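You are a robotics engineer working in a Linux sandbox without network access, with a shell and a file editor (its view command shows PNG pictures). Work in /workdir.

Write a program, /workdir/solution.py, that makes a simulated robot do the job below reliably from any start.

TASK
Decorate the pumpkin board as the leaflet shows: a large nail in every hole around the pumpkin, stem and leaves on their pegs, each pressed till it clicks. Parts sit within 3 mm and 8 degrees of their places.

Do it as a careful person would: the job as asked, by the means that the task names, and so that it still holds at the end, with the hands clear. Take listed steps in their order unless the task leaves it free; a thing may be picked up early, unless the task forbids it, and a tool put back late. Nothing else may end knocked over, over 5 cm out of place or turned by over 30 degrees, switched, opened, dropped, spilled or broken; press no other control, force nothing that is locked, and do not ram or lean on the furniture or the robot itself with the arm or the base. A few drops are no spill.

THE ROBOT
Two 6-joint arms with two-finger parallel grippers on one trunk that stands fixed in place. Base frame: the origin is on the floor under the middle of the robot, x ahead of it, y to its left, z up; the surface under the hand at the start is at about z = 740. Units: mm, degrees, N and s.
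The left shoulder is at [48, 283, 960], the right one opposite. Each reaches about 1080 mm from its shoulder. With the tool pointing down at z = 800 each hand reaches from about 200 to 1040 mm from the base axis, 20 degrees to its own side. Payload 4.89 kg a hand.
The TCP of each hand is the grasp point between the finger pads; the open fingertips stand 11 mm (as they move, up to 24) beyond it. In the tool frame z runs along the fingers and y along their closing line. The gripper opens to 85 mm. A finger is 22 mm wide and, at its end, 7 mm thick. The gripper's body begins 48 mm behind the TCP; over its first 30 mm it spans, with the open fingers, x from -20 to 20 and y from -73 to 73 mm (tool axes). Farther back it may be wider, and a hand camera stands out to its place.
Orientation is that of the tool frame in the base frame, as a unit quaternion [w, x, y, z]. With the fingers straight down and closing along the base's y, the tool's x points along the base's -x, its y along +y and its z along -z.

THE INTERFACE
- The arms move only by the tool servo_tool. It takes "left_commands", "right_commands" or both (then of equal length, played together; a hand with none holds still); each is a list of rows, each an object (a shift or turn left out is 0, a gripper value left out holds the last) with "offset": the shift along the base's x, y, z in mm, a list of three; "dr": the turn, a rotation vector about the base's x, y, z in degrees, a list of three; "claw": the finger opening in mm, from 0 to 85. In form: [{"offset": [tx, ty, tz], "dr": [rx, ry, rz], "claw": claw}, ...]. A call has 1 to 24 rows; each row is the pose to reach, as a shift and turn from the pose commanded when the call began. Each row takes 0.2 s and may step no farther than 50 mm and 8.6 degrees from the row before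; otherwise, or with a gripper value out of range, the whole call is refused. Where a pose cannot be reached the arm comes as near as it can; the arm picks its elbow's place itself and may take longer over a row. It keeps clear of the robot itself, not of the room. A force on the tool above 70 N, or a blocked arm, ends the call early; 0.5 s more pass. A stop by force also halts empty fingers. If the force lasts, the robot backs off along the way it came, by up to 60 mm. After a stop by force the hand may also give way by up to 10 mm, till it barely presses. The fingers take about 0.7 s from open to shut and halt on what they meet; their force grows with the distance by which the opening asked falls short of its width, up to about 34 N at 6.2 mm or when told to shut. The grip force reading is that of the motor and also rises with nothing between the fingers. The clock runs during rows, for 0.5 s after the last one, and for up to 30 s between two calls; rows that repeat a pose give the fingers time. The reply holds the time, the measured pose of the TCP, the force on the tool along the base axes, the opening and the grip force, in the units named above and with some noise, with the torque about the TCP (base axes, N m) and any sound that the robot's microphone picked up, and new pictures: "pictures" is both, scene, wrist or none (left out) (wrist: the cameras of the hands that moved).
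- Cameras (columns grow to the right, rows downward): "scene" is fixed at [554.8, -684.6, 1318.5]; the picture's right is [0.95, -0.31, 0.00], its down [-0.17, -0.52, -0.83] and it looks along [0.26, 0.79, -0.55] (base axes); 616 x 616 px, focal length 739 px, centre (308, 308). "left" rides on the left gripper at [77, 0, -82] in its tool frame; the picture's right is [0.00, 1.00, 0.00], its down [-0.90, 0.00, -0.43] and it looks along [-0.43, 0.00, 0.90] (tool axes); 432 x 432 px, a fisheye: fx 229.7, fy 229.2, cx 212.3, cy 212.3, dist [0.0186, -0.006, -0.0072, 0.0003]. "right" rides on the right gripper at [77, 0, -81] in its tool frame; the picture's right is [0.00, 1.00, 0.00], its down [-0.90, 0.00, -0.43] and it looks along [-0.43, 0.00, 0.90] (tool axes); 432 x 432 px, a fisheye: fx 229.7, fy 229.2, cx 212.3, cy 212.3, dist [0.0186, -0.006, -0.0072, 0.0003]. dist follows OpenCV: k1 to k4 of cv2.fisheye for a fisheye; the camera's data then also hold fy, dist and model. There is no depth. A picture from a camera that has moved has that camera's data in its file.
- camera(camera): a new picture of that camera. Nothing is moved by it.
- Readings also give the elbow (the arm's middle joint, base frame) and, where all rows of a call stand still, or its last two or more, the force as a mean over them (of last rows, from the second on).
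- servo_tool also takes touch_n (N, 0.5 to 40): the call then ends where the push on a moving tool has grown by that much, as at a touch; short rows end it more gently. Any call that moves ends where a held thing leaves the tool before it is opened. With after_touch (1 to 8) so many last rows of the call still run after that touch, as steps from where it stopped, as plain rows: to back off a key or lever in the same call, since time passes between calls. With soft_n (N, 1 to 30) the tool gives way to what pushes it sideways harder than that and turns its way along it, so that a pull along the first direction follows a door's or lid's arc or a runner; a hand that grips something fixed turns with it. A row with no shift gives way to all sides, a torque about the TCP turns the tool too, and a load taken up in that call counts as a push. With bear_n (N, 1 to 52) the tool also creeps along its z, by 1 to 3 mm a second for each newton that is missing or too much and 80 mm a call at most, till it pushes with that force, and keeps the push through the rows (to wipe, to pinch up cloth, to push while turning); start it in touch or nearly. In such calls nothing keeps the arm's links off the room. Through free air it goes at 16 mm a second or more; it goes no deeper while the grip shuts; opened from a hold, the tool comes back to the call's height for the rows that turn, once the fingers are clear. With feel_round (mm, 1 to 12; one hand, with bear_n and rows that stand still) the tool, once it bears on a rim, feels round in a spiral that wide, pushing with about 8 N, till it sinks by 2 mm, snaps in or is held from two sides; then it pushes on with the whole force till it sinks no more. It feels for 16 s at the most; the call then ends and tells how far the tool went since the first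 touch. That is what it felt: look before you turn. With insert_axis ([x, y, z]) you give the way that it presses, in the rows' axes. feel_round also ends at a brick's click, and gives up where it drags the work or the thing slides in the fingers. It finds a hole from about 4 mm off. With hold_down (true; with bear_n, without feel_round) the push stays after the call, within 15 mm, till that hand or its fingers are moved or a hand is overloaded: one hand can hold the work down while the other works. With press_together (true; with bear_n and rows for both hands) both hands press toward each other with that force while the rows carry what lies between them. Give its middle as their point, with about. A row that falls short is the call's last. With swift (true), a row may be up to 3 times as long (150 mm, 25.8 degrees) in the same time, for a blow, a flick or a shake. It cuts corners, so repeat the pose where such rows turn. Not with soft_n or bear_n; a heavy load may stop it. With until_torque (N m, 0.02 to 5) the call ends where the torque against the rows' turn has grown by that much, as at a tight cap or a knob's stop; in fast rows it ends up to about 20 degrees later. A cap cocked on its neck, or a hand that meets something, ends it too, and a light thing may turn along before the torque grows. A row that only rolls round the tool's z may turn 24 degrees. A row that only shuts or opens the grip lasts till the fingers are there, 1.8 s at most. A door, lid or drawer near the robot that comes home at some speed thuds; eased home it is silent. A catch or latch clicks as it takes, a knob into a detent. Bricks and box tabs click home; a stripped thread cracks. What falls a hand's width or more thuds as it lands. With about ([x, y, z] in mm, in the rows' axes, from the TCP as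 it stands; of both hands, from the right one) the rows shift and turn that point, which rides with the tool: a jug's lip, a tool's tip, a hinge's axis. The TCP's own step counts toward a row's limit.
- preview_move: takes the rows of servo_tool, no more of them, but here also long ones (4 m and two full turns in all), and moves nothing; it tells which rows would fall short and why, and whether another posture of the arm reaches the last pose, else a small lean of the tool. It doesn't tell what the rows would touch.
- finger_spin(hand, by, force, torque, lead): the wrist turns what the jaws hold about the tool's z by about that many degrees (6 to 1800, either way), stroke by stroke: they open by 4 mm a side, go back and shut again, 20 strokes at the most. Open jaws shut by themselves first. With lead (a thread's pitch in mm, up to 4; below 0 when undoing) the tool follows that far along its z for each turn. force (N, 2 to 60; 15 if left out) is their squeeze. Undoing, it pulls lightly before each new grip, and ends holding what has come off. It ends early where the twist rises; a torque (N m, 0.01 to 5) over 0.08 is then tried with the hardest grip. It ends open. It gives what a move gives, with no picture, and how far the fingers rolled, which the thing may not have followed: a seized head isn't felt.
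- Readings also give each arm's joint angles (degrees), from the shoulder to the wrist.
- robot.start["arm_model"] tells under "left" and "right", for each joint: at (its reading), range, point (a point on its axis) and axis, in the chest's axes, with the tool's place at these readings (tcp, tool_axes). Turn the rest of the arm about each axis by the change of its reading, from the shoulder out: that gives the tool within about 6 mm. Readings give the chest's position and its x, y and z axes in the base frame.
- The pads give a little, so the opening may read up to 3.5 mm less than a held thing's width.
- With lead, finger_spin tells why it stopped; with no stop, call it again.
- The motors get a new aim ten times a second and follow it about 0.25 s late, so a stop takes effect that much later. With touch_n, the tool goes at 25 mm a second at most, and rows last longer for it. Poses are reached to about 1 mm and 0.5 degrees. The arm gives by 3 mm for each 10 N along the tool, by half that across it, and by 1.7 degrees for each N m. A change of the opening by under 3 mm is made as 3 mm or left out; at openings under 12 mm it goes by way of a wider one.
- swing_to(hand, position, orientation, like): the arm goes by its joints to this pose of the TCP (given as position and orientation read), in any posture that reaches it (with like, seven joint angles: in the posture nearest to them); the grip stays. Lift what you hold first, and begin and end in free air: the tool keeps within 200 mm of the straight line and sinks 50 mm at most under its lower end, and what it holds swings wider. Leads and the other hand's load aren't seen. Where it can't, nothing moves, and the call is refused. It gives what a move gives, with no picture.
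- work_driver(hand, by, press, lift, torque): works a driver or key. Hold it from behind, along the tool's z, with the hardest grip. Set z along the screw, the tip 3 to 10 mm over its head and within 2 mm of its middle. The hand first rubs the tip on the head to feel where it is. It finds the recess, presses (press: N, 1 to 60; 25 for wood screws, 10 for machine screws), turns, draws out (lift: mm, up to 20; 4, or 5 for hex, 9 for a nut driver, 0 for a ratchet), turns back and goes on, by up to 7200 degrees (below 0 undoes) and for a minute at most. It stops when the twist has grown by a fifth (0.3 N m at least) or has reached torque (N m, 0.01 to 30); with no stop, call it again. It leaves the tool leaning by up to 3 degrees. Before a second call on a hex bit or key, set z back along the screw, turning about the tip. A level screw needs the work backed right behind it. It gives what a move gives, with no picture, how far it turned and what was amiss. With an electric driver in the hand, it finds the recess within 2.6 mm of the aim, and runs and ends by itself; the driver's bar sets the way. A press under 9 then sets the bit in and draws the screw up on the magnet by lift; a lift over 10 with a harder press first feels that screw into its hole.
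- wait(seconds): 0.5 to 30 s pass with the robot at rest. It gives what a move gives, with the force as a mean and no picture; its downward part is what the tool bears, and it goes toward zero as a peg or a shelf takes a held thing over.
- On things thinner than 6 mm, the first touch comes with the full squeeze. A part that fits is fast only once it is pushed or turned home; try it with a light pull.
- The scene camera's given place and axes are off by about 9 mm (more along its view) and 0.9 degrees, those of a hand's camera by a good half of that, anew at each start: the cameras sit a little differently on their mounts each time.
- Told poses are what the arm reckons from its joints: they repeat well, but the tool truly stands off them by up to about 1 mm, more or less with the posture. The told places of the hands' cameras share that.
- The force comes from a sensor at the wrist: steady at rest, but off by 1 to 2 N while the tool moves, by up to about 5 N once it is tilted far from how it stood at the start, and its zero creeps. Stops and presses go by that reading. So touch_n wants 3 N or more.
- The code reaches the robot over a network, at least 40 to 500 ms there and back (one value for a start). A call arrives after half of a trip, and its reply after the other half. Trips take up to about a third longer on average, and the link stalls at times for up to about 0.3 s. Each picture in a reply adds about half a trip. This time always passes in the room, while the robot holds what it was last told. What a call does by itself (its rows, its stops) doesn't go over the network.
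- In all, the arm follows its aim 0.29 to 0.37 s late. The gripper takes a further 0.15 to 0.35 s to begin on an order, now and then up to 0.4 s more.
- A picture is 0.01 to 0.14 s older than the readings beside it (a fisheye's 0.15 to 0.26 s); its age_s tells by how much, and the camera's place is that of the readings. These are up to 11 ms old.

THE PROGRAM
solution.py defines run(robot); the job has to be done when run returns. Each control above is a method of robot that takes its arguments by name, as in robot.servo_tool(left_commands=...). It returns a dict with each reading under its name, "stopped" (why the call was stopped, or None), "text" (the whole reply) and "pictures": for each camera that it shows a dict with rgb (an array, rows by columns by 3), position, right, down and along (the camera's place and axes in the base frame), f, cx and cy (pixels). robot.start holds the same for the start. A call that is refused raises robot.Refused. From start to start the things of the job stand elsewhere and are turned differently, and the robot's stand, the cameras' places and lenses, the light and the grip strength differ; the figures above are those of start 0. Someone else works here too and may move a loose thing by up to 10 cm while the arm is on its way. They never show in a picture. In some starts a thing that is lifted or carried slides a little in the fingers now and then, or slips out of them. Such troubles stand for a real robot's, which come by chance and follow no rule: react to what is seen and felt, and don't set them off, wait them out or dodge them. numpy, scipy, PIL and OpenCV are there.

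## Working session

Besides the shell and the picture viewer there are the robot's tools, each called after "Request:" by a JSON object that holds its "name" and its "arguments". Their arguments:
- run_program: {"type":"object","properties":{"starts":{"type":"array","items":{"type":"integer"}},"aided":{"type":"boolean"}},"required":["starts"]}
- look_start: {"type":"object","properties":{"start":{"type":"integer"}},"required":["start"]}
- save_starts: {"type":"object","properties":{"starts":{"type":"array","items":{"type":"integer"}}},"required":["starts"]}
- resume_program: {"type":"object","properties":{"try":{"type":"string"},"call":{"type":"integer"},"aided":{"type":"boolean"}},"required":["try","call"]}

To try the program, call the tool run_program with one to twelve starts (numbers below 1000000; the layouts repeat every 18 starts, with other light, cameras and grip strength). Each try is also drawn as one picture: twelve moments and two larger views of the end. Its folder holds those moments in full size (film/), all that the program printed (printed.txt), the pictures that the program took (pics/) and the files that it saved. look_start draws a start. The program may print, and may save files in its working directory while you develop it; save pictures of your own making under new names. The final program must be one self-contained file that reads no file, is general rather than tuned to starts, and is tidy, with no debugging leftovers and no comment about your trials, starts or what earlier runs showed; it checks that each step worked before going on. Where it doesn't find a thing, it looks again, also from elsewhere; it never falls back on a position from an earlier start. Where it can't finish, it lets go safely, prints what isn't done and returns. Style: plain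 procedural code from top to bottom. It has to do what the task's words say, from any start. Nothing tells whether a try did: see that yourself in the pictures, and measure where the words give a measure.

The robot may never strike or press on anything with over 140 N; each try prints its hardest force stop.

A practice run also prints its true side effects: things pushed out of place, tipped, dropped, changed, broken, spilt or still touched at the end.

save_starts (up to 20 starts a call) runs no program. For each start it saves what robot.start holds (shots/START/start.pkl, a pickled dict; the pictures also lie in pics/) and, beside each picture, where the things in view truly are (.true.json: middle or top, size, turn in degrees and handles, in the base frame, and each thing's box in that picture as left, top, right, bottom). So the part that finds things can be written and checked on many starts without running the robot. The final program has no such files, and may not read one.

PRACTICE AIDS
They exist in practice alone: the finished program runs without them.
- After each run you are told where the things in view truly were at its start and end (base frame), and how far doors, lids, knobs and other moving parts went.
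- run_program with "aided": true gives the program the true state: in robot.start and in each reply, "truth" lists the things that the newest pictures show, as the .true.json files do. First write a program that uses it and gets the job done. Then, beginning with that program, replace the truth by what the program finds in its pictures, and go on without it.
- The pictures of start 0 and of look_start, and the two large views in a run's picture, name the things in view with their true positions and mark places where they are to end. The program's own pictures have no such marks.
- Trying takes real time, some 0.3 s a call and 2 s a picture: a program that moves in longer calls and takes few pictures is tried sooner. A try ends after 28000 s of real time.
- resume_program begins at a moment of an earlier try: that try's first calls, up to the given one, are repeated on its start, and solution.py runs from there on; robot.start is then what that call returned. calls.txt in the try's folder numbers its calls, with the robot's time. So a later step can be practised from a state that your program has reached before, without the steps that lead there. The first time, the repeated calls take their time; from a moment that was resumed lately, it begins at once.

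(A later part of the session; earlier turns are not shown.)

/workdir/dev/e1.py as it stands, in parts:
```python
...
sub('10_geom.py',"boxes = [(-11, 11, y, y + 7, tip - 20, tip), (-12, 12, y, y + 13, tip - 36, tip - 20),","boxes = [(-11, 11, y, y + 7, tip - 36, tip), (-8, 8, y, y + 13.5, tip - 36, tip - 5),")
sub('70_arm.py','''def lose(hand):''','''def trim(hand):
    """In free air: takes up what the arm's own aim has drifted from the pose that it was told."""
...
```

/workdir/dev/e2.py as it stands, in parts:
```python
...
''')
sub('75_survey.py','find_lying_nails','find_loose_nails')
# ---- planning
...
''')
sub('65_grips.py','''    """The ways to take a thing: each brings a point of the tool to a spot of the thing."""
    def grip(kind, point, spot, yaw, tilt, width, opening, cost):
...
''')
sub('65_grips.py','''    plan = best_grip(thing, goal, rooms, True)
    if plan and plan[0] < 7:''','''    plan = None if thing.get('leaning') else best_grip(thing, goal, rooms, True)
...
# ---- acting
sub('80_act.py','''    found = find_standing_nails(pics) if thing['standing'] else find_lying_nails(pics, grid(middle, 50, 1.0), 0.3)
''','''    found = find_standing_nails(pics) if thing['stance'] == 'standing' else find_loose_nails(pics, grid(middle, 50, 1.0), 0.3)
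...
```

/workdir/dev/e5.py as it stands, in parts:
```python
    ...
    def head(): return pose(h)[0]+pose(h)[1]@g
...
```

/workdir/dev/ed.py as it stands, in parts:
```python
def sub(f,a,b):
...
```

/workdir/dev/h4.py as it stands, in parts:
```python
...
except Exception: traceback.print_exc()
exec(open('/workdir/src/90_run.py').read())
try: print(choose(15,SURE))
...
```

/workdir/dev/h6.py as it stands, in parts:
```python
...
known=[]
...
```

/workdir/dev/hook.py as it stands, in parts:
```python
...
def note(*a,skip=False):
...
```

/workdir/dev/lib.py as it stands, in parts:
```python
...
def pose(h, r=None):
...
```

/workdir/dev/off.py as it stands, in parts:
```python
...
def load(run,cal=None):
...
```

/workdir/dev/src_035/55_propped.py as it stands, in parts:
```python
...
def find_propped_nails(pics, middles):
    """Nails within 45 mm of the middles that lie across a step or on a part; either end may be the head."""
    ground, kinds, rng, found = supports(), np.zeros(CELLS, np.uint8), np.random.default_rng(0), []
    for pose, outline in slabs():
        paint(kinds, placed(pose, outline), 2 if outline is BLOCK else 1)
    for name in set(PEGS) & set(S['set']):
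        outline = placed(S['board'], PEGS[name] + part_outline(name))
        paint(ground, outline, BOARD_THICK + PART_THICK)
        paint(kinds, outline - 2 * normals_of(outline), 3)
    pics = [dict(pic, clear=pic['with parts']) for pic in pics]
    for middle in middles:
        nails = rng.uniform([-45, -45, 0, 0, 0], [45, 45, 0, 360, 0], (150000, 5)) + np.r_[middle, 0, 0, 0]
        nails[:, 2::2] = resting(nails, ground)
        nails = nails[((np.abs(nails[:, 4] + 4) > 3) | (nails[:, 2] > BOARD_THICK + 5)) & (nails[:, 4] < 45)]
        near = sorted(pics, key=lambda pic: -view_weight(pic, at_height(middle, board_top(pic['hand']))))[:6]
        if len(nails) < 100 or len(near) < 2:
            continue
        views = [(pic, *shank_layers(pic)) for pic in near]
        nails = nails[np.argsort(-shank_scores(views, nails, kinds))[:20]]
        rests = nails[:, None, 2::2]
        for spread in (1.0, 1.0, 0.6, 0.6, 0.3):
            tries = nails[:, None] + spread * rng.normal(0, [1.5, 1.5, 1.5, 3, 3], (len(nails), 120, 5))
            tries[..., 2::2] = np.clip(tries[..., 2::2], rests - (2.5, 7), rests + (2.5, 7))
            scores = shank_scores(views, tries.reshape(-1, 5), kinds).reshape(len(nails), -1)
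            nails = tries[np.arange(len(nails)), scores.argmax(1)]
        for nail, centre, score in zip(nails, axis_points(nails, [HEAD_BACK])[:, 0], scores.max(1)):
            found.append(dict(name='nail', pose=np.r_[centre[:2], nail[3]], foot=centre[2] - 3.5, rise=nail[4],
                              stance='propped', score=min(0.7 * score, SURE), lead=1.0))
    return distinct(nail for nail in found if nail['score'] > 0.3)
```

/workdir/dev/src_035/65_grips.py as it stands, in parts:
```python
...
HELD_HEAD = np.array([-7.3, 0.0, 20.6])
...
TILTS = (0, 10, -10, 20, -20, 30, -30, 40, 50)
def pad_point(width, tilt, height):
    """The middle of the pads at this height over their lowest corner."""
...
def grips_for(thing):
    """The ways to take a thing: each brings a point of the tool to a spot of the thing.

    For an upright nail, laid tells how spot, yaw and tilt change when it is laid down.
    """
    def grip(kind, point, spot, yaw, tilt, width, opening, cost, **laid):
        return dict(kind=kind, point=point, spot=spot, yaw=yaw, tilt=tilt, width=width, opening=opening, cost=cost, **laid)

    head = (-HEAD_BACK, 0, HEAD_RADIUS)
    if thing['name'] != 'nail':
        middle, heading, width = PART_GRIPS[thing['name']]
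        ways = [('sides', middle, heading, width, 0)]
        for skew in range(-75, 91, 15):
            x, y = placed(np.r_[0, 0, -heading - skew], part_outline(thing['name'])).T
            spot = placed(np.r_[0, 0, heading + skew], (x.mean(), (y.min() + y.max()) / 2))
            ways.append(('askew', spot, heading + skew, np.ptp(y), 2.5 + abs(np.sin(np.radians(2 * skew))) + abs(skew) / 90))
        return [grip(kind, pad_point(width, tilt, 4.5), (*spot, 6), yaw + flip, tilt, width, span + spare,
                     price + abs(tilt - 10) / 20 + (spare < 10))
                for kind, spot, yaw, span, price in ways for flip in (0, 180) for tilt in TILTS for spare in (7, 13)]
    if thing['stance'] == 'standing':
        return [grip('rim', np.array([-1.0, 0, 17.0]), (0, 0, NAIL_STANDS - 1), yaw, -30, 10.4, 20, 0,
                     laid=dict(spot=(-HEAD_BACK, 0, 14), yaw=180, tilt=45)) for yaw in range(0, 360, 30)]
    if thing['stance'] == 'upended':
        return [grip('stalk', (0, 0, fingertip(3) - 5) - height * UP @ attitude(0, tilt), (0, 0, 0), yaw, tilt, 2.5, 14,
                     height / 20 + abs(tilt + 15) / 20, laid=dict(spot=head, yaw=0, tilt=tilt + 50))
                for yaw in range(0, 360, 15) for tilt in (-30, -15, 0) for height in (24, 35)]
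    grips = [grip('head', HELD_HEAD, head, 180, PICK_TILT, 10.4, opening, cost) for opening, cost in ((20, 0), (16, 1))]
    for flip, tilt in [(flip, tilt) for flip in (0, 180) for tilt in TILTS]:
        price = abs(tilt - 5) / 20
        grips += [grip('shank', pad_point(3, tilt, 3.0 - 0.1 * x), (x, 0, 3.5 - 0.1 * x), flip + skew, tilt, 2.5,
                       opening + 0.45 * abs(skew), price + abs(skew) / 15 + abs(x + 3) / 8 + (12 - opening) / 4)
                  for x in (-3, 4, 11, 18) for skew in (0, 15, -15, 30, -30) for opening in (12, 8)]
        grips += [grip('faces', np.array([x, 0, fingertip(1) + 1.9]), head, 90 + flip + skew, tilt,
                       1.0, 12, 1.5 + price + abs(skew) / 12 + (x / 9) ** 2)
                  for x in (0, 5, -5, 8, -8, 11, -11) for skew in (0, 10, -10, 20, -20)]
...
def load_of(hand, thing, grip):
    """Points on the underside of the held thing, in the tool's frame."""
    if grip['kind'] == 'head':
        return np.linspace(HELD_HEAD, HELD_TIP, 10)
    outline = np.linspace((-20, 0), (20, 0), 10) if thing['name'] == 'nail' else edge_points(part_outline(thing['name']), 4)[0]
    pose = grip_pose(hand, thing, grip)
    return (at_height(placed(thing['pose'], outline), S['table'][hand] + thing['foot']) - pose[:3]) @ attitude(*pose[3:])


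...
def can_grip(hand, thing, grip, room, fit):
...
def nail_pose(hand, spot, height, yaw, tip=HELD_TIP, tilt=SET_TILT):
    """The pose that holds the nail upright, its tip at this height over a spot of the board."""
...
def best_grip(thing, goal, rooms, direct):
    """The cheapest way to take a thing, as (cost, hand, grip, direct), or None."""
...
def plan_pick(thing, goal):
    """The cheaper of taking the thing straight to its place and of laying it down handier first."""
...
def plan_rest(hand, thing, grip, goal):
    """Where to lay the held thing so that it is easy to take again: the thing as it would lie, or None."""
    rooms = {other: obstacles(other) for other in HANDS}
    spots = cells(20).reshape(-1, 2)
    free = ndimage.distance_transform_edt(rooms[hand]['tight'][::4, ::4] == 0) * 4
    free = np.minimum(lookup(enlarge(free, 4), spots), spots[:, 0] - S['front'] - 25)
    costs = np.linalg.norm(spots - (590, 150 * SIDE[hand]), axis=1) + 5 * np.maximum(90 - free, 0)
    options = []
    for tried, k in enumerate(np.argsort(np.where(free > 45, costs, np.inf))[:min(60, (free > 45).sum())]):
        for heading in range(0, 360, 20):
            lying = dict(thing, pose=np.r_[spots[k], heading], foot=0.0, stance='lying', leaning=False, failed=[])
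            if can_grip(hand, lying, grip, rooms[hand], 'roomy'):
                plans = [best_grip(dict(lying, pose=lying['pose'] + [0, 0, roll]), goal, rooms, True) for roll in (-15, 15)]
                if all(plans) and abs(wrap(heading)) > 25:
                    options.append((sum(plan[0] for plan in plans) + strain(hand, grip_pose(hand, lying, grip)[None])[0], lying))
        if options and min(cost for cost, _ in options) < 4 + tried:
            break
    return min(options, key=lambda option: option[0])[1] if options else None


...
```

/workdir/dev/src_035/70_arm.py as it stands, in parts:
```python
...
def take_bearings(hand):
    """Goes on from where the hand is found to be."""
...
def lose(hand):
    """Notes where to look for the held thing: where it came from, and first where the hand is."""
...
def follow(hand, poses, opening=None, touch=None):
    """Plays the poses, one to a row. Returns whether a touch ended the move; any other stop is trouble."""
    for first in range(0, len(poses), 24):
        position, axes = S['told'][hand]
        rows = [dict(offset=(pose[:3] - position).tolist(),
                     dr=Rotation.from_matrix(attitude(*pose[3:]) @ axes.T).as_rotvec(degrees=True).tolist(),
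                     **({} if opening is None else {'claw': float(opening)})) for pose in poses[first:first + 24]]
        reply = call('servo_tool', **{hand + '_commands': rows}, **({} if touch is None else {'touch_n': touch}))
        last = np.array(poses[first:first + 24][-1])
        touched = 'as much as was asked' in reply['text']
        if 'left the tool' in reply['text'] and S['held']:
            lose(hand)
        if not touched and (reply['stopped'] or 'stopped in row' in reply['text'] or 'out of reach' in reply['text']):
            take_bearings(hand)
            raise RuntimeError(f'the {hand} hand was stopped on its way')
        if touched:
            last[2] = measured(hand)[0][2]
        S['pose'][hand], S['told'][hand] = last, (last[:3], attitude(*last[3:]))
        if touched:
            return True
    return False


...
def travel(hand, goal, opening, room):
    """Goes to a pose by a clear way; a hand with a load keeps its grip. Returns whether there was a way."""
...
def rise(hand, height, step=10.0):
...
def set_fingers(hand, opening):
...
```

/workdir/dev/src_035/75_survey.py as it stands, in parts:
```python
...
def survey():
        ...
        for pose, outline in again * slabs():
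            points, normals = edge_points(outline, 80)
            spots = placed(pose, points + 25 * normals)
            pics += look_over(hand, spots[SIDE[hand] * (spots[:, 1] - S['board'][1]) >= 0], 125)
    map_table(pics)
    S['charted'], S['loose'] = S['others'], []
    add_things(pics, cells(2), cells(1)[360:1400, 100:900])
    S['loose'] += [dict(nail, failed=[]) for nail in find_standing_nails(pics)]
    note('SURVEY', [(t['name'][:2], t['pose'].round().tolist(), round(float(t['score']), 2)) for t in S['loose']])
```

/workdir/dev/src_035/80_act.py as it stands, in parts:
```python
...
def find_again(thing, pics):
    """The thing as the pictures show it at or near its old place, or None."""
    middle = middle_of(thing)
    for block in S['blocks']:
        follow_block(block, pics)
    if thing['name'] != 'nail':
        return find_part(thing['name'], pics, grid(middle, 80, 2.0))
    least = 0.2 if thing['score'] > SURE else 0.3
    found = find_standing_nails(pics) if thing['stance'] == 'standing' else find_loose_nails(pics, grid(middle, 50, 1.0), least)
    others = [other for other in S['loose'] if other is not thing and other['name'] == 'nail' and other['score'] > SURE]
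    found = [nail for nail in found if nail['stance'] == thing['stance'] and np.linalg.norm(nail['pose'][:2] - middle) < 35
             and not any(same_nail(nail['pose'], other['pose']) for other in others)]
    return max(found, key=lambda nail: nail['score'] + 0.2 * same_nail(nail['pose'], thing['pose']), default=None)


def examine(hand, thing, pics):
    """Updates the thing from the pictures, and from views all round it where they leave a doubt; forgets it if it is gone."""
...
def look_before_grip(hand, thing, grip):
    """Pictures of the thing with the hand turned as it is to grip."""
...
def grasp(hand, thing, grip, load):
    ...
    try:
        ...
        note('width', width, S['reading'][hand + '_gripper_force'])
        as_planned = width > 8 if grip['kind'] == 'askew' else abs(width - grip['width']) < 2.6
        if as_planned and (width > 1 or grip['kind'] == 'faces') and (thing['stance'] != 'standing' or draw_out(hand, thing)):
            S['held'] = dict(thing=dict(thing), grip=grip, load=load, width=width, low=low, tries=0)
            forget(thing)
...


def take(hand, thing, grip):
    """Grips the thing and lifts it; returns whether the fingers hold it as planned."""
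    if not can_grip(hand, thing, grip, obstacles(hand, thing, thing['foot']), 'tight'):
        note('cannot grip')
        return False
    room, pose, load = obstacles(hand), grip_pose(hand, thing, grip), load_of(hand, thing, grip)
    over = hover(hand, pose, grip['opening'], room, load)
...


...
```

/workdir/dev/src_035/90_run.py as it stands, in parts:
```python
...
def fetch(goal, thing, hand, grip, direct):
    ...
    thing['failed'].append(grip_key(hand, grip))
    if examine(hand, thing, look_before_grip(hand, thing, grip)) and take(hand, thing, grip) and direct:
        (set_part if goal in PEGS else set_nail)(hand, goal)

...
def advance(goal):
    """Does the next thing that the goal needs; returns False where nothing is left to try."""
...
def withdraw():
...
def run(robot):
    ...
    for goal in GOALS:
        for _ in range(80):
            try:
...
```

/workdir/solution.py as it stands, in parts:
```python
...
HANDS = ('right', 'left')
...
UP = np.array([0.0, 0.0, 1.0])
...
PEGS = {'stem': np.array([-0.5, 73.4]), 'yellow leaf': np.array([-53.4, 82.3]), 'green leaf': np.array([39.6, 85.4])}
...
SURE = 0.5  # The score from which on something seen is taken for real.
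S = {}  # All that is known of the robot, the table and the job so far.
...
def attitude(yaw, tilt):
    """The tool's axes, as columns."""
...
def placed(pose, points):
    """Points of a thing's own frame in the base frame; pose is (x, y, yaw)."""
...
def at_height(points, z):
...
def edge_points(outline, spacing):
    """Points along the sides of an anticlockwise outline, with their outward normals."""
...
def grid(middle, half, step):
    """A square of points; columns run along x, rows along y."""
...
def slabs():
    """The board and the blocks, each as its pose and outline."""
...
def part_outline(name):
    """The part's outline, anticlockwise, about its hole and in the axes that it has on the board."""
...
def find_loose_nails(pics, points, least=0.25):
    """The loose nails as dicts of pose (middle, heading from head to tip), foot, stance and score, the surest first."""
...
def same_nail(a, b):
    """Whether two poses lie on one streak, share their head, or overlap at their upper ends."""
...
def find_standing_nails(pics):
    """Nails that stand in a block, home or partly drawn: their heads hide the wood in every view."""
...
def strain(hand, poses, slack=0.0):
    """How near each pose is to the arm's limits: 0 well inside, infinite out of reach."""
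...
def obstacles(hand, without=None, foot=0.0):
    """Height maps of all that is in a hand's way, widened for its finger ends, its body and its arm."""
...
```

```bash
cd /workdir && python3 - <<'E'
import sys; sys.path.insert(0,'dev')
from ed import sub
sub('70_arm.py', """        if 'left the tool' in reply['text'] and S['held']:
            lose(hand)
        if not touched and (reply['stopped'] or 'stopped in row' in reply['text'] or 'out of reach' in reply['text']):
            take_bearings(hand)
            raise RuntimeError(f'the {hand} hand was stopped on its way')
""", """        slipped = 'left the tool' in reply['text'] and S['held']
        if slipped:
            lose(hand)
        if slipped or not touched and (reply['stopped'] or 'stopped in row' in reply['text'] or 'out of reach' in reply['text']):
            take_bearings(hand)
            raise RuntimeError(f'it slipped out of the {hand} hand' if slipped else f'the {hand} hand was stopped on its way')
""")
sub('65_grips.py', """    grips = [grip('head', HELD_HEAD""", """    if thing['stance'] == 'propped':
        return [grip('slant', pad_point(3, tilt, depth), (x, 0, 3.5 + x * np.tan(np.radians(thing['rise']))), flip + skew, tilt, 2.5,
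                     opening + 0.45 * abs(skew), abs(tilt) / 20 + abs(skew) / 15 + abs(x) / 8 + abs(depth - 6) / 2 + (opening < 15),
                     laid=dict(spot=(x, 0, depth)))
                for x, depth, flip, skew, tilt, opening in product((0, -6, 6, -12, 12), (2, 4, 6), (0, 180), (0, 20, -20), TILTS, (17, 11))]
    grips = [grip('head', HELD_HEAD""")
sub('65_grips.py', "    For an upright nail, laid tells", "    For a nail that doesn't lie flat, laid tells")
sub('65_grips.py', """    return (at_height(placed(thing['pose'], outline), S['table'][hand] + thing['foot']) - pose[:3]) @ attitude(*pose[3:])""",
"""    heights = S['table'][hand] + thing['foot'] + outline[:, 0] * np.sin(np.radians(thing.get('rise', 0)))
    return (at_height(placed(thing['pose'], outline), heights) - pose[:3]) @ attitude(*pose[3:])""")
sub('65_grips.py', "stance='lying', leaning=False, failed=[])", "stance='lying', rise=0, leaning=False, failed=[])")
sub('80_act.py', """    least = 0.2 if thing['score'] > SURE else 0.3
    found = find_standing_nails(pics) if thing['stance'] == 'standing' else find_loose_nails(pics, grid(middle, 50, 1.0), least)
""", """    if thing['stance'] == 'standing':
        found = find_standing_nails(pics)
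    elif thing['stance'] == 'propped':
        found = find_propped_nails(pics, [middle])
    else:
        found = find_loose_nails(pics, grid(middle, 50, 1.0), 0.2 if thing['score'] > SURE else 0.3)
""")
sub('80_act.py', "        as_planned = width > 8 if grip['kind'] == 'askew' else abs(width - grip['width']) < 2.6\n",
"        as_planned = {'askew': width > 8, 'slant': width < 12}.get(grip['kind'], abs(width - grip['width']) < 2.6)\n")
sub('75_survey.py', """    note('SURVEY',""", """    if again:
        steps = [placed(pose, edge_points(outline, 70)[0]) for pose, outline in slabs()]
        propped = find_propped_nails(pics, np.concatenate(steps + [placed(S['board'], list(PEGS.values()))]))
        S['loose'] += [dict(nail, failed=[]) for nail in propped]
    note('SURVEY',""")
sub('75_survey.py', "[(t['name'][:2], t['pose']", "[(t['stance'][:2], t['pose']")
sub('90_run.py', "range(80)", "range(150)")
E
cat > dev/tail_prop.py <<'E'
def run(robot):
    S.update(pickle.load(open(f'/workdir/dev/state_{RUN}.pkl','rb')))
    S.update(robot=robot, reading=robot.start); S.setdefault('charted',S['others'])
    for hand in HANDS: take_bearings(hand)
    global set_nail, things_for
    RNG=np.random.default_rng(SEED); drops=[]; known=[]
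    goal=len(S['set'])-3
    _things=things_for
    def things_for(goal): return [t for t in _things(goal) if 'origin' in t or not any(same_nail(t['pose'],k) for k in known)]
    def set_nail(hand,hole):
        if len(drops)>=COUNT: raise KeyError
        for _ in range(30):
            kind=RNG.choice(['edge','edge','part'])
            if kind=='edge': at,h=placed(np.r_[0,0,90*RNG.integers(4)],(RNG.uniform(-120,120),125+RNG.uniform(-2,14))),12
            elif kind=='part':
                name=RNG.choice(list(PEGS)); at,h=PEGS[name]+part_outline(name).mean(0)+RNG.uniform(-18,18,2),20
            spot=placed(S['board'],at)
            poses=np.array([nail_pose(hand,spot,h,yaw) for yaw in range(-180,180,20)]); c=strain(hand,poses)+RNG.uniform(0,1,len(poses))
            if c.min()<3 and travel(hand,poses[c.argmin()],None,obstacles(hand)): break
        known[:]=[t['pose'] for t in S['loose'] if t['score']>SURE]
        drops.append(spot); set_fingers(hand,20); note('FORCED DROP',kind,spot,at); lose(hand); rise(hand,25)
        S['search']=S['search'][-1:]; S['surveys']=[0,len(S['set']),len(S['set'])]
        raise RuntimeError('forced')
    for _ in range(300):
        try:
            if not advance(goal):
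                note('GAVE UP'); known[:]=[]
                if not any(t['score']>SURE for t in S['loose']): break
        except RuntimeError as trouble: note('TROUBLE',repr(trouble))
        except KeyError: break
    withdraw()
E
(cat src/[0-9]*.py dev/hook.py; echo "RUN='021_start35'; SEED=5; COUNT=8"; cat dev/tail_prop.py dev/tail.py) > solution.py; python3 -m py_compile solution.py; cat dev/h6.py
```

```text
exec(open('/workdir/dev/u2.py').read())
import re
run=sys.argv[1]; L=loadrun(run)
N=open(f'/workdir/runs/{run}/notes.txt').read().split('\n')
ev=[(int(l.split()[0]),l) for l in N if 'FORCED' in l or 'left the tool' in l]
known=[]
def nails(ps):
    out=[]
    for p in ps:
        for t in p['truth'] or []:
            if t['name']=='large nail' and not any(np.linalg.norm(np.subtract(t['centre'],u['centre']))<3 for u in out): out.append(t)
    return out
cases=[]
for i,(n,l) in enumerate(ev):
    nxt=ev[i+1][0] if i+1<len(ev) else 10**6
    before=nails([p for p in L if p['n']<n]); ps=[p for p in L if p['n']>n and p['n']<nxt]
    after=[t for t in nails(ps[:5]) if not any(np.linalg.norm(np.subtract(t['centre'],u['centre']))<3 for u in before)]
    print(n,l.split()[4],[ (t['centre'],placed(np.r_[0,0,-S['board'][2]],np.array(t['centre'][:2])-S['board'][:2]).round().tolist(),t.get('tilt'),t.get('foot_top_z')) for t in after])
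    for m in [x for x in N if x and n<int(x.split()[0])<nxt and re.search('look nail|take|no plan|cannot|search|width',x)][:int(sys.argv[2])]: print('      ',m[:130])
```

Request:
{"name": "resume_program", "arguments": {"try": "021_start35", "call": 430, "aided": true}}

```text
start 35: the program ran to its end; ended at 6023 s after 2309 calls; force stops 0; side effects: none; picture: runs/036_start35/film.png
truly, at the start (base frame, mm): drilled pumpkin board middle [810.0, 25.0, 753.0], turned -90.0 degrees; large nail middle [736.0, 353.0, 743.0], turned 20.0 degrees; large nail middle [588.0, 20.0, 743.0], turned 93.0 degrees; large nail middle [786.0, 330.0, 743.0], turned 175.0 degrees; large nail middle [612.0, 207.0, 743.0], turned 82.0 degrees; large nail middle [691.0, 184.0, 743.0], turned 86.0 degrees; large nail middle [878.0, 312.0, 743.0], turned 176.0 degrees; large nail middle [1018.0, 305.0, 743.0], turned -60.0 degrees; large nail middle [598.0, 274.0, 743.0], turned 82.0 degrees; large nail middle [887.0, -220.0, 743.0], turned 101.0 degrees; large nail middle [642.0, -166.0, 743.0], turned 37.0 degrees; large nail middle [617.0, -28.0, 743.0], turned 97.0 degrees; large nail middle [760.0, -252.0, 743.0], turned -114.0 degrees; large nail middle [894.0, -144.0, 743.0], turned -95.0 degrees; large nail middle [616.0, -110.0, 743.0], turned -133.0 degrees; large nail middle [584.0, 110.0, 743.0], turned -147.0 degrees
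truly, at the end (base frame, mm): drilled pumpkin board middle [810.0, 25.0, 753.0], turned -90.0 degrees; large nail middle [736.0, 353.0, 743.0], turned 20.0 degrees; large nail middle [799.0, -72.0, 766.0], turned 164.0 degrees; large nail middle [787.0, 330.0, 743.0], turned 175.0 degrees; large nail middle [873.0, 5.0, 761.0], turned 131.0 degrees; large nail middle [830.0, -60.0, 766.0], turned 145.0 degrees; large nail middle [853.0, -111.0, 752.0], turned 26.0 degrees; large nail middle [1018.0, 305.0, 743.0], turned -60.0 degrees; large nail middle [598.0, 274.0, 743.0], turned 82.0 degrees; large nail middle [874.0, -41.0, 761.0], turned 52.0 degrees; large nail middle [721.0, -22.0, 766.0], turned -156.0 degrees; large nail middle [854.0, -34.0, 766.0], turned -165.0 degrees; large nail middle [674.0, 98.0, 752.0], turned 0.0 degrees; large nail middle [863.0, -3.0, 766.0], turned -145.0 degrees; large nail middle [765.0, -68.0, 766.0], turned -146.0 degrees; large nail middle [736.0, -51.0, 766.0], turned -145.0 degrees
cpu 866 MB 717 pics 826 surveys [0, 10, 10, 10] trouble 8
```

```bash
cd /workdir && grep -E "FORCED|SURVEY|GAVE|GOAL|take|width|laid|no plan|cannot|no way|TROUBLE" runs/036_start35/notes.txt | cut -c1-210 | awk '/SURVEY/{print substr($0,1,40); next}{print}' | head -120
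```

```text
773 t966 GOAL 7 right shank 0 False
782 t983 take right shank 0 180 [ 0.    0.   21.06] touched True -0.01 [ 0.07 -0.06 -0.37]
784 t986 width 2.70 31.60
788 t1000 laid [ 580. -100.   60.] -0.50 2.70
790 t1004 GOAL 7 right head 50.00 True
799 t1020 take right head 50.00 180 [-7.3  0.  20.6] touched True -0.07 [ 0.36 -0.46 -0.35]
801 t1023 width 10.50 36.90
805 t1035 FORCED DROP part [897.89 -41.59] [64.89 89.25]
806 t1037 TROUBLE RuntimeError('forced')
829 t1074 no plan [873.68 -41.34 324.  ] 0.60
835 t1086 no plan [874.39 -42.16 321.55] 0.76
835 t1086 no plan [874.39 -42.16 321.55] 0.76
982 t1384 SURVEY [('ly', [759.0, -252.0,
1088 t1652 no plan [874.65 -42.4  322.07] 0.66
1088 t1652 no plan [874.65 -42.4  322.07] 0.66
1088 t1652 GOAL 7 left faces 10 False
1109 t1708 take left faces 10 270 [-8.    0.   26.18] touched False -1.50 [ 0.29  0.36 -2.23]
1111 t1711 width 0.00 28.10
1115 t1726 laid [580. 100.  40.] -0.50 0.00
1117 t1730 GOAL 7 left head 50.00 True
1159 t1804 no plan [874.65 -42.4  322.07] 0.66
1159 t1804 no plan [874.65 -42.4  322.07] 0.66
1159 t1804 GOAL 7 right slant 40 False
1172 t1834 no plan [874.65 -42.4  322.07] 0.66
1172 t1834 no plan [874.65 -42.4  322.07] 0.66
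1172 t1834 GOAL 7 right slant 20 False
1190 t1878 take right slant 20 0 [-2.23  0.   21.17] touched False 0.00 [-0.19  0.36  0.35]
1192 t1881 width 0.00 29.30
1194 t1885 no plan [874.65 -42.4  322.07] 0.66
1194 t1885 no plan [874.65 -42.4  322.07] 0.66
1194 t1885 GOAL 7 right slant 20 False
1212 t1924 take right slant 20 -20 [-5.15  0.   22.23] touched False 0.00 [ 0.22  0.45 -0.19]
1214 t1927 width 0.00 26.30
1216 t1931 no plan [874.65 -42.4  322.07] 0.66
1216 t1931 no plan [874.65 -42.4  322.07] 0.66
1216 t1931 GOAL 7 right slant 20 False
1230 t1962 no plan [874.65 -42.4  322.07] 0.66
1230 t1962 no plan [874.65 -42.4  322.07] 0.66
1230 t1962 GOAL 7 right shank -20 False
1243 t1993 no plan [874.65 -42.4  322.07] 0.66
1243 t1993 no plan [874.65 -42.4  322.07] 0.66
1243 t1993 GOAL 7 right slant 20 False
1256 t2021 cannot grip
1256 t2021 no plan [874.65 -42.4  322.07] 0.66
1256 t2021 no plan [874.65 -42.4  322.07] 0.66
1256 t2021 GOAL 7 right slant -20 False
1271 t2067 no plan [874.65 -42.4  322.07] 0.66
1271 t2067 no plan [874.65 -42.4  322.07] 0.66
1271 t2067 GAVE UP
1271 t2067 no plan [874.65 -42.4  322.07] 0.66
1271 t2067 GOAL 7 right head 50.00 True
1283 t2101 take right head 50.00 180 [-7.3  0.  20.6] touched True 0.53 [0.7  0.26 0.25]
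1285 t2104 width 10.50 36.80
1289 t2117 FORCED DROP part [883.77  18.63] [ 4.73 75.82]
1290 t2119 TROUBLE RuntimeError('forced')
1307 t2150 GOAL 7 right shank 10 False
1466 t2464 SURVEY [('ly', [786.0, 330.0,
1541 t2666 GOAL 7 left faces 10 False
1555 t2691 GOAL 7 left slant 20 False
1568 t2717 GOAL 7 left slant -30 False
1580 t2740 cannot grip
1580 t2740 GOAL 7 left slant 20 False
1599 t2796 GOAL 7 left slant -20 False
1617 t2844 take left slant -20 0 [ 2.23  0.   21.17] touched False 0.00 [ 0.2   0.37 -0.2 ]
1619 t2847 width 0.00 30.10
1621 t2851 GAVE UP
1630 t2869 no plan [874.57 -42.24 321.6 ] 0.62
1630 t2869 GOAL 7 right shank 0 False
1639 t2890 take right shank 0 180 [ 0.    0.   21.06] touched True -0.01 [ 0.16 -0.02 -0.37]
1641 t2893 width 3.10 30.80
1645 t2907 laid [ 580. -100.   60.] -0.50 3.10
1647 t2911 GOAL 7 right head 50.00 True
1656 t2927 take right head 50.00 180 [-7.3  0.  20.6] touched True 0.23 [-0.27  0.16 -0.05]
1658 t2930 width 10.90 37.10
1662 t2943 FORCED DROP part [910.35  39.04] [-15.43 102.3 ]
1663 t2945 TROUBLE RuntimeError('forced')
1857 t3347 SURVEY [('ly', [786.0, 330.0,
1881 t3426 GOAL 7 right faces 30 False
1897 t3468 cannot grip
1897 t3468 GOAL 7 right faces -30 False
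1907 t3492 take right faces -30 260 [11.    0.   26.18] touched False -1.50 [ 0.34 -0.28 -2.49]
1909 t3495 width 2.30 30.80
1913 t3509 laid [ 580. -100.   60.] -0.50 2.00
1915 t3513 GOAL 7 right head 50.00 True
1924 t3531 take right head 50.00 180 [-7.3  0.  20.6] touched True -0.07 [-0.25 -0.01 -0.35]
1926 t3534 width 10.50 36.70
1930 t3546 FORCED DROP edge [674.02 -70.53] [  94.3  -134.08]
1931 t3548 TROUBLE RuntimeError('forced')
1949 t3579 no plan [874.12 -41.84 320.  ] 0.58
1949 t3579 GOAL 7 right shank 0 False
1960 t3606 take right shank 0 0 [ 0.    0.   21.76] touched True -0.11 [-0.4   0.27 -0.47]
1962 t3609 width 2.70 31.60
1966 t3621 laid [ 580. -100.   60.] -0.50 2.70
1968 t3625 GOAL 7 right head 50.00 True
1978 t3646 take right head 50.00 180 [-7.3  0.  20.6] touched True 0.03 [ 0.48 -0.14 -0.25]
1980 t3649 width 10.50 37.10
1984 t3660 FORCED DROP edge [918.37 151.6 ] [-128.08  110.05]
1985 t3662 TROUBLE RuntimeError('forced')
2030 t3774 no plan [873.52   4.17  13.78] 0.61
2030 t3774 GOAL 7 left shank 10 False
2041 t3803 take left shank 10 180 [-3.51  0.   23.04] touched True 0.01 [ 0.43 -0.58 -0.36]
2043 t3806 width 3.10 31.60
2047 t3819 laid [580. 140.  40.] -0.50 3.10
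2049 t3824 GOAL 7 left head 50.00 True
2058 t3840 take left head 50.00 180 [-7.3  0.  20.6] touched True -0.22 [ 0.33  0.03 -0.49]
2060 t3843 width 10.50 36.70
2063 t3851 FORCED DROP edge [821.09 148.32] [-124.7    12.77]
2064 t3853 TROUBLE RuntimeError('forced')
2075 t3866 GOAL 7 left faces 0 False
2084 t3892 take left faces 0 90 [ 5.    0.   26.18] touched False -1.50 [ 0.09  0.15 -1.54]
2086 t3895 width 2.00 31.00
2091 t3913 laid [580. 160.  40.] -0.50 2.00
2093 t3918 GOAL 7 left head 50.00 True
2103 t3941 take left head 50.00 180 [-7.3  0.  20.6] touched True -0.12 [ 0.2   0.47 -0.39]
2105 t3944 width 10.50 36.80
2108 t3952 FORCED DROP edge [674.08  69.55] [ -45.79 -134.16]
2109 t3954 TROUBLE RuntimeError('forced')
2132 t3985 GOAL 7 left faces 10 False
2145 t4011 cannot grip
2145 t4011 GOAL 7 left shank 0 False
```

```bash
cd /workdir && ls -la --time-style=full-iso runs/036_start35 | head; python3 dev/h6.py 036_start35 0; grep -E "FORCED|SURVEY|GAVE|GOAL|take|width|laid|cannot|no way|TROUBLE|look" runs/036_start35/notes.txt | awk '$1>2105' | cut -c1-170 | awk '/SURVEY/{print substr($0,1,20); next}{print}' | head -120
```

```text
total 467284
drwxr-xr-x  4 agent agent      4096 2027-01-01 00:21:19.586481176 +0000 .
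drwxr-xr-x 99 agent agent      4096 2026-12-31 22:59:23.654301503 +0000 ..
-rw-r--r--  1 agent agent   8004535 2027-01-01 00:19:42.406477624 +0000 S.pkl
-rw-r--r--  1 agent agent     63157 1970-01-01 00:00:00.000000000 +0000 calls.txt
drwxr-xr-x  2 agent agent      4096 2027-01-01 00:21:19.438481170 +0000 film
-rw-r--r--  1 agent agent   1076740 1970-01-01 00:00:00.000000000 +0000 film.png
-rw-r--r--  1 agent agent 469111846 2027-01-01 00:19:23.726476941 +0000 log.seq
-rw-r--r--  1 agent agent     25133 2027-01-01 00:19:42.403058176 +0000 notes.txt
drwxr-xr-x  2 agent agent     69632 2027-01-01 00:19:23.718145960 +0000 pics
805 part [([874.0, -41.0, 761.0], [65.0, 66.0], 84, [753.0, 770.0])]
1289 part [([873.0, 5.0, 761.0], [19.0, 65.0], 84, [752.0, 770.0])]
1662 part [([915.0, 19.0, 770.0], [5.0, 107.0], 111, [756.0, 784.0])]
1930 edge [([660.0, -93.0, 743.0], [117.0, -148.0], 84, [735.0, 752.0])]
1984 edge [([901.0, 172.0, 743.0], [-148.0, 93.0], 84, [734.0, 752.0])]
2063 edge [([818.0, 169.0, 743.0], [-145.0, 10.0], 84, [735.0, 752.0])]
2108 edge [([674.0, 98.0, 752.0], [-74.0, -134.0], 55, [735.0, 769.0])]
2584 edge [([853.0, -111.0, 752.0], [135.0, 45.0], 55, [735.0, 769.0])]
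2108 t3952 FORCED DROP edge [674.08  69.55] [ -45.79 -134.16]
2109 t3954 TROUBLE RuntimeError('forced')
2126 t3978 look nail [729.    0.8   0. ] 0.42 -> None
2132 t3985 look nail [676.57 100.34 212.18] 0.36 -> (array([679.4 , 101.18,  32.63]), 0.36, 0.12)
2132 t3985 GOAL 7 left faces 10 False
2145 t4011 look nail [679.4  101.18  32.63] 0.36 -> (array([664.88,  93.18, 210.27]), 0.41, 0.23)
2145 t4011 cannot grip
2145 t4011 GOAL 7 left shank 0 False
2158 t4035 look nail [664.88  93.18 210.27] 0.41 -> (array([677.99,  99.57,  29.4 ]), 0.38, 0.01)
2158 t4035 cannot grip
2306 t4332 SURVEY [(
2312 t4370 look nail [674.12  97.13  19.87] 0.45 -> None
2318 t4378 look nail [869.61  30.87  77.78] 0.39 -> None
2324 t4388 look nail [888.38 111.28  38.77] 0.35 -> None
2336 t4419 look nail [878.28 -19.11 284.97] 0.35 -> None
2346 t4447 look nail [921.49  36.85 236.87] 0.34 -> None
2359 t4489 look nail [914.17 -47.48 223.57] 0.32 -> (array([883.18, -39.9 , 102.61]), 0.33, 1.0)
2365 t4498 look nail [ 996.06 -214.23  332.76] 0.32 -> None
2374 t4517 look nail [877.56  70.32  95.51] 0.32 -> (array([883.5 , 104.06,  44.08]), 0.33, 1.0)
2380 t4525 look nail [913.07 111.85 284.  ] 0.26 -> (array([912.27, 112.98, 284.  ]), 0.37, 0.24)
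2380 t4525 GOAL 7 left head 50.00 True
2394 t4552 look nail [679.16  97.1   16.82] 0.54 -> (array([670.13,  95.63, 208.95]), 0.35, 0.09)
2394 t4552 cannot grip
2394 t4552 GOAL 7 left faces 10 False
2407 t4579 look nail [912.27 112.98 284.  ] 0.37 -> (array([912.4 , 112.95, 284.  ]), 0.32, 0.23)
2413 t4599 take left faces 10 270 [-8.    0.   26.18] touched False -1.50 [ 0.17 -0.1  -1.63]
2415 t4602 width 0.00 28.10
2419 t4616 laid [580. 160.  40.] -0.50 0.00
2421 t4620 GOAL 7 left head 50.00 True
2433 t4637 look nail [580. 160.  40.] 1.00 -> None
2453 t4664 GOAL 7 left slant -10 False
2466 t4696 look nail [883.5  104.06  44.08] 0.33 -> (array([889.01, 111.43,  41.46]), 0.35, 1.0)
2471 t4710 take left slant -10 0 [ 0.    0.   20.21] touched False 0.00 [ 0.22 -0.05 -0.12]
2473 t4713 width 0.00 29.80
2475 t4717 GOAL 7 left slant 30 False
2492 t4764 look nail [883.18 -39.9  102.61] 0.33 -> None
2492 t4764 GOAL 7 right head 50.00 True
2507 t4796 look nail [677.55  95.98  16.12] 0.39 -> (array([679.39, 101.9 ,  29.6 ]), 0.4, 0.14)
2507 t4796 cannot grip
2507 t4796 GOAL 7 left slant 10 False
2523 t4835 look nail [889.01 111.43  41.46] 0.35 -> None
2523 t4835 GOAL 7 left faces 10 False
2536 t4857 look nail [679.39 101.9   29.6 ] 0.40 -> (array([669.03,  95.45, 213.26]), 0.42, 0.26)
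2536 t4857 cannot grip
2536 t4857 GAVE UP
2545 t4876 look nail [873.2  -41.33 320.  ] 0.42 -> (array([874.77, -42.28, 322.22]), 0.64, 0.42)
2551 t4884 look nail [870.17 -33.39 316.  ] 0.40 -> None
2551 t4884 GOAL 7 left shank 0 False
2557 t4902 look nail [877.97 311.41 107.38] 0.84 -> (array([877.82, 310.43, 108.03]), 0.94, 0.7)
2561 t4911 take left shank 0 0 [ 0.    0.   21.06] touched True 0.05 [-0.15 -0.28 -0.32]
2563 t4914 width 3.10 31.40
2567 t4927 laid [580. 140.  40.] -0.50 3.10
2569 t4931 GOAL 7 left head 50.00 True
2575 t4942 look nail [580. 140.  40.] 1.00 -> (array([580.14, 139.99,  39.33]), 0.99, 0.55)
2579 t4952 take left head 50.00 180 [-7.3  0.  20.6] touched True -0.02 [-0.37  0.08 -0.29]
2581 t4955 width 10.90 37.00
2584 t4964 FORCED DROP edge [ 872.68 -113.23] [136.94  64.64]
2585 t4966 TROUBLE RuntimeError('forced')
2608 t5021 look nail [ 853.46 -102.79   90.75] 0.33 -> None
2614 t5030 look nail [942.57 -71.11 267.13] 0.29 -> None
2622 t5054 look nail [913.32  -7.68 296.  ] 0.27 -> None
2770 t5353 SURVEY [(
2779 t5401 look nail [ 852.39 -111.11  109.47] 0.50 -> (array([ 853.08, -112.29,  110.75]), 0.5, 1.0)
2788 t5420 look nail [674.12  97.15  24.01] 0.45 -> None
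2794 t5429 look nail [869.65  31.14  77.59] 0.39 -> None
2804 t5451 look nail [ 995.86 -214.41  331.44] 0.36 -> None
2814 t5473 look nail [888.38 110.82  38.07] 0.34 -> None
2820 t5480 look nail [919.71  32.93 226.21] 0.34 -> None
2831 t5510 look nail [878.48 -18.88 284.37] 0.34 -> None
2837 t5518 look nail [ 849.96 -107.72  117.88] 0.33 -> (array([ 856.47, -120.76,  287.31]), 0.32, 0.22)
2846 t5540 look nail [876.59  76.45  90.23] 0.32 -> (array([907.79,  81.28,  91.51]), 0.36, 1.0)
2858 t5578 look nail [913.9  -46.67 226.68] 0.30 -> None
2867 t5598 look nail [912.95 112.33 284.  ] 0.28 -> (array([912.15, 113.47, 284.  ]), 0.36, 0.26)
2867 t5598 GOAL 7 left head 50.00 True
2881 t5625 look nail [678.9   96.98  16.95] 0.50 -> (array([669.62,  95.28, 208.09]), 0.32, 0.05)
2881 t5625 cannot grip
2881 t5625 GOAL 7 right slant 0 False
2895 t5657 look nail [ 853.08 -112.29  110.75] 0.50 -> (array([ 852.2 , -108.96,  289.43]), 0.5, 1.0)
2895 t5657 cannot grip
2895 t5657 GOAL 7 left slant 20 False
2908 t5681 look nail [907.79  81.28  91.51] 0.36 -> (array([879.35,  98.25, 259.37]), 0.33, 1.0)
2914 t5700 take left slant 20 0 [-2.23  0.   21.17] touched False 0.00 [ 0.42  0.1  -0.04]
2916 t5703 width 0.00 29.80
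2918 t5708 GOAL 7 left faces 10 False
2931 t5732 look nail [912.15 113.47 284.  ] 0.36 -> (array([912.27, 111.38, 284.  ]), 0.33, 0.19)
2937 t5753 take left faces 10 270 [-8.    0.   26.18] touched False -1.50 [-0.31 -0.02 -1.93]
2939 t5756 width 0.00 29.90
2943 t5770 laid [580. 140.  40.] -0.50 0.00
2945 t5774 GOAL 7 left head 50.00 True
2957 t5790 look nail [580. 140.  40.] 1.00 -> None
2967 t5801 GOAL 7 left head 50.00 True
2979 t5821 look nail [677.19  97.04  21.96] 0.51 -> (array([669.89,  95.62, 208.66]), 0.35, 0.11)
2979 t5821 cannot grip
2979 t5821 GOAL 7 right shank 10 False
2993 t5848 look nail [ 856.47 -120.76  287.31] 0.32 -> (array([ 852.01, -106.41,  107.14]), 0.4, 0.0)
2993 t5848 cannot grip
2993 t5848 GOAL 7 right slant 0 False
3006 t5867 look nail [ 852.2  -108.96  289.43] 0.50 -> (array([ 853.46, -111.91,  111.44]), 0.5, 1.0)
3006 t5867 cannot grip
3006 t5867 GOAL 7 right faces 0 False
3018 t5887 look nail [ 852.01 -106.41  107.14] 0.40 -> (array([ 856.44, -121.11,  284.34]), 0.51, 0.22)
3018 t5887 cannot grip
3018 t5887 GOAL 7 right shank 20 False
3031 t5913 look nail [ 856.44 -121.11  284.34] 0.51 -> (array([ 854.1 , -113.74,  289.1 ]), 0.41, 0.21)
3031 t5913 cannot grip
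3031 t5913 GOAL 7 left slant 0 False
3045 t5945 look nail [879.35  98.25 259.37] 0.33 -> (array([907.28,  77.92, 238.  ]), 0.35, 1.0)
3045 t5945 cannot grip
3045 t5945 GOAL 7 right slant 0 False
3058 t5969 look nail [ 853.46 -111.91  111.44] 0.50 -> (array([ 852.45, -111.64,  290.33]), 0.5, 1.0)
3058 t5969 cannot grip
3058 t5969 GAVE UP
3064 t5977 look nail [874.06 -42.35 324.  ] 0.35 -> (array([874.37, -42.18, 321.9 ]), 0.55, 0.32)
3064 t5977 GOAL 7 left head 50.00 True
3070 t5993 look nail [785.92 330.31 106.53] 1.00 -> (array([786.05, 330.36, 106.79]), 0.97, 0.57)
3074 t6004 take left head 50.00 180 [-7.3  0.  20.6] touched True -0.02 [-0.04  0.25 -0.29]
3076 t6006 width 10.50 36.80
```

```bash
cd /workdir && tail -3 runs/036_start35/calls.txt; head -2 runs/036_start35/calls.txt; python3 - <<'E'
import sys; sys.path.insert(0,'dev')
from ed import sub
sub('55_propped.py', """pose=np.r_[centre[:2], nail[3]], foot=centre[2] - 3.5, rise=nail[4],
                              stance='propped', score=min(0.7 * score, SURE), lead=1.0))""",
"""pose=np.r_[centre[:2], nail[3] + 180 * (nail[4] < 0)], foot=centre[2] - 3.5,
                              rise=abs(nail[4]), stance='propped', score=min(0.7 * score, SURE), lead=1.0))""")
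sub('55_propped.py', "or on a part; either end may be the head.", "or on a part, each heading for its upper end.")
sub('80_act.py', "other['name'] == 'nail' and other['score'] > SURE]\n    found = [nail for nail in found if nail['stance'] == thing['stance'] and",
 "other['name'] == 'nail' and other['score'] > SURE\n              and thing['stance'] != 'propped']\n    found = [nail for nail in found if nail['stance'] == thing['stance'] and")
sub('80_act.py', """    if not can_grip(hand, thing, grip, obstacles(hand, thing, thing['foot']), 'tight'):
        note('cannot grip')
        return False
""", "")
sub('90_run.py', """    if examine(hand, thing, look_before_grip(hand, thing, grip)) and take(hand, thing, grip) and direct:
        (set_part""", """    if not examine(hand, thing, look_before_grip(hand, thing, grip)):
        return
    room = obstacles(hand, thing, thing['foot'])
    if not can_grip(hand, thing, grip, room, 'tight'):
        note('cannot grip')
        plan = thing['score'] < 0.7 and best_grip(thing, goal, {hand: room}, False)
        if not plan:
            return
        grip, direct = plan[2:]
    if take(hand, thing, grip) and direct:
        (set_part""")
E
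grep -h -B2 "cannot grip" runs/034*/notes.txt runs/025*/notes.txt runs/021*/notes.txt | cut -c1-170 | head -60
```

```text
2737 6016.4 s servo_tool
2738 6018.1 s servo_tool
2739 6022.8 s servo_tool
1 2.4 s servo_tool
2 4.5 s servo_tool
953 t1987 doubt None
960 t1999 look nail [697.82 115.26  84.  ] 0.31 -> (array([725.09,  93.91, 232.  ]), 0.31, 0.12)
960 t1999 cannot grip
--
1069 t2514 doubt None
1076 t2524 look nail [672.08 138.23  88.  ] 0.31 -> (array([643.05, 130.94, 244.  ]), 0.31, 0.21)
1076 t2524 cannot grip
--
196 t483 GOAL 0 left shank -30 False
201 t493 look nail [967.79  20.21 344.97] 0.80 -> (array([969.06,  19.75, 344.78]), 0.82, 0.49)
201 t493 cannot grip
--
764 t1853 GOAL 15 left shank -30 False
769 t1862 look nail [969.06  19.75 344.78] 0.82 -> (array([968.86,  19.68, 345.06]), 0.79, 0.51)
769 t1862 cannot grip
--
824 t1786 doubt (array([988.51, -65.92,  95.5 ]), 0.46, 0.11)
831 t1798 look nail [988.8  -68.93  94.61] 0.44 -> (array([988.5 , -65.87,  94.71]), 0.44, 0.21)
831 t1798 cannot grip
--
211 t490 GOAL 0 left shank -30 False
216 t499 look nail [966.6   20.18 345.24] 0.60 -> (array([970.17,  20.04, 344.15]), 0.85, 0.52)
216 t499 cannot grip
--
787 t1798 GOAL 15 left shank -30 False
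792 t1806 look nail [970.17  20.04 344.15] 0.85 -> (array([969.91,  19.95, 345.21]), 0.85, 0.53)
792 t1806 cannot grip
--
798 t1866 GOAL 14 left faces 50 False
805 t1879 look nail [1043.95  280.85  242.02] 0.90 -> (array([1044.08,  280.04,  244.41]), 0.89, 0.46)
805 t1879 cannot grip
--
835 t1961 GOAL 15 left faces -30 False
842 t1982 look nail [1044.08  280.04  244.41] 0.89 -> (array([1044.17,  281.14,  242.04]), 0.85, 0.45)
842 t1982 cannot grip
```

```bash
cd /workdir && python3 - <<'E'
import sys; sys.path.insert(0,'dev')
from ed import sub
sub('90_run.py', "plan = thing['score'] < 0.7 and best_grip", "plan = best_grip")
sub('80_act.py', """    others = [other for other in S['loose'] if other is not thing and other['name'] == 'nail' and other['score'] > SURE
              and thing['stance'] != 'propped']
""", """    others = [other for other in S['loose'] if other is not thing and other['name'] == 'nail' and other['score'] > SURE
              and other['stance'] == thing['stance']]
""")
E
cp runs/036_start35/S.pkl dev/state_036.pkl
cat > dev/k1.py <<'E'
exec(open('/workdir/dev/off.py').read())
S.update(pickle.load(open('/workdir/dev/state_036.pkl','rb')))
print(S['set'],S['done'],S['search'],S['surveys'],S['held'])
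for t in S['loose']:
    if t['score']>0.3: print(t['stance'],t['pose'].round(),round(float(t['score']),2),len(t['failed']))
import time
for pose,foot,rise in (((674,97.5,20),8.5,33),((853,-111.5,290),8.5,33),((853,-111.5,110),8.5,33),((674,97.5,200),8.5,33)):
    th=dict(name='nail',pose=np.array(pose,float),foot=foot,rise=rise,stance='propped',score=0.45,lead=1.0,failed=[])
    keep=S['loose']; S['loose']=[t for t in keep if np.linalg.norm(t['pose'][:2]-pose[:2])>25]
    t=time.time(); p=plan_pick(th,7); print(pose,time.time()-t,p and (p[0],p[1],{k:p[2][k] for k in ('spot','yaw','tilt','opening','laid')}))
    if p:
        g=dict(p[2],**p[2]['laid']); r=plan_rest(p[1],th,g,7); print('   rest',r and r['pose'])
    S['loose']=keep
E
cat dev/off.py | head -20; python3 dev/k1.py
```

```text
# offline helpers
import glob,pickle,sys,time
for f in sorted(glob.glob('/workdir/src/[0-8]*.py')): exec(compile(open(f).read(),f,'exec'))
np.set_printoptions(precision=2, suppress=True, linewidth=200)
def pose_of(st,h):
    q=st[h+'_orientation']; return np.array(st[h+'_position'],float),Rotation.from_quat([q[1],q[2],q[3],q[0]]).as_matrix()
def run_of(s): return f'010_start{s}' if s<9 else f'011_start{s}'
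def load(run,cal=None):
    S['mount']={h:np.zeros(6) for h in HANDS}; S['table']={h:740.0 for h in HANDS}
    if cal: S['mount'],S['table'],S['board']=cal
    L=pickle.load(open(f'/workdir/runs/{run}/log.pkl','rb')); pics=[]; things=[]
    for p in L:
        for t in p.get('truth') or []:
            if not any(u['name']==t['name'] and np.linalg.norm(np.subtract(u['centre'],t['centre']))<2 for u in things): things.append(t)
        if p['cam'] in HANDS:
            q=prepare(p,p['cam'],*pose_of(p['state'],p['cam']),p['state'][p['cam']+'_opening']); q['tag']=p['tag']; pics.append(q)
    return pics,things
def mont(ims,cols,out='/workdir/v/a.png',size=None):
    ims=[np.clip(i,0,255).astype(np.uint8) for i in ims]
    ims=[np.dstack([i]*3) if i.ndim==2 else i[:,:,::-1] for i in ims]
['stem', 'yellow leaf', 'green leaf', 0, 1, 2, 3, 4, 5, 6] ['stem', 'yellow leaf', 'green leaf', 0, 1, 2, 3, 4, 5, 6] [array([794.74, 301.55])] [0, 10, 10, 10] None
lying [1018.  304.  232.] 1.0 0
lying [735. 354. 312.] 0.94 0
lying [ 563. -206.  109.] 0.8 0
lying [597. 273.  14.] 0.99 0
lying [670.  96. 209.] 0.35 2
lying [874. -42. 322.] 0.55 0
lying [ 854. -114.  289.] 0.41 3
propped [ 852. -112.  290.] 0.5 3
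propped [907.  78. 238.] 0.35 2
(674, 97.5, 20) 0.2590625286102295 (np.float64(9.083333333333332), 'left', {'spot': (-6, 0, np.float64(-0.3964455591850635)), 'yaw': -20, 'tilt': 0, 'opening': 26.0, 'laid': {'spot': (-6, 0, 6)}})
   rest [580. 140.  40.]
(853, -111.5, 290) 0.19913506507873535 (np.float64(9.375906032713157), 'left', {'spot': (6, 0, np.float64(7.3964455591850635)), 'yaw': 0, 'tilt': -30, 'opening': 17.0, 'laid': {'spot': (6, 0, 6)}})
   rest None
(853, -111.5, 110) 0.2278766632080078 (np.float64(10.092343773712763), 'right', {'spot': (-6, 0, np.float64(-0.3964455591850635)), 'yaw': -20, 'tilt': 0, 'opening': 26.0, 'laid': {'spot': (-6, 0, 6)}})
   rest [ 580. -100.  260.]
(674, 97.5, 200) 0.2052631378173828 (np.float64(8.5), 'left', {'spot': (12, 0, np.float64(11.292891118370127)), 'yaw': 0, 'tilt': 0, 'opening': 17.0, 'laid': {'spot': (12, 0, 6)}})
   rest None
```

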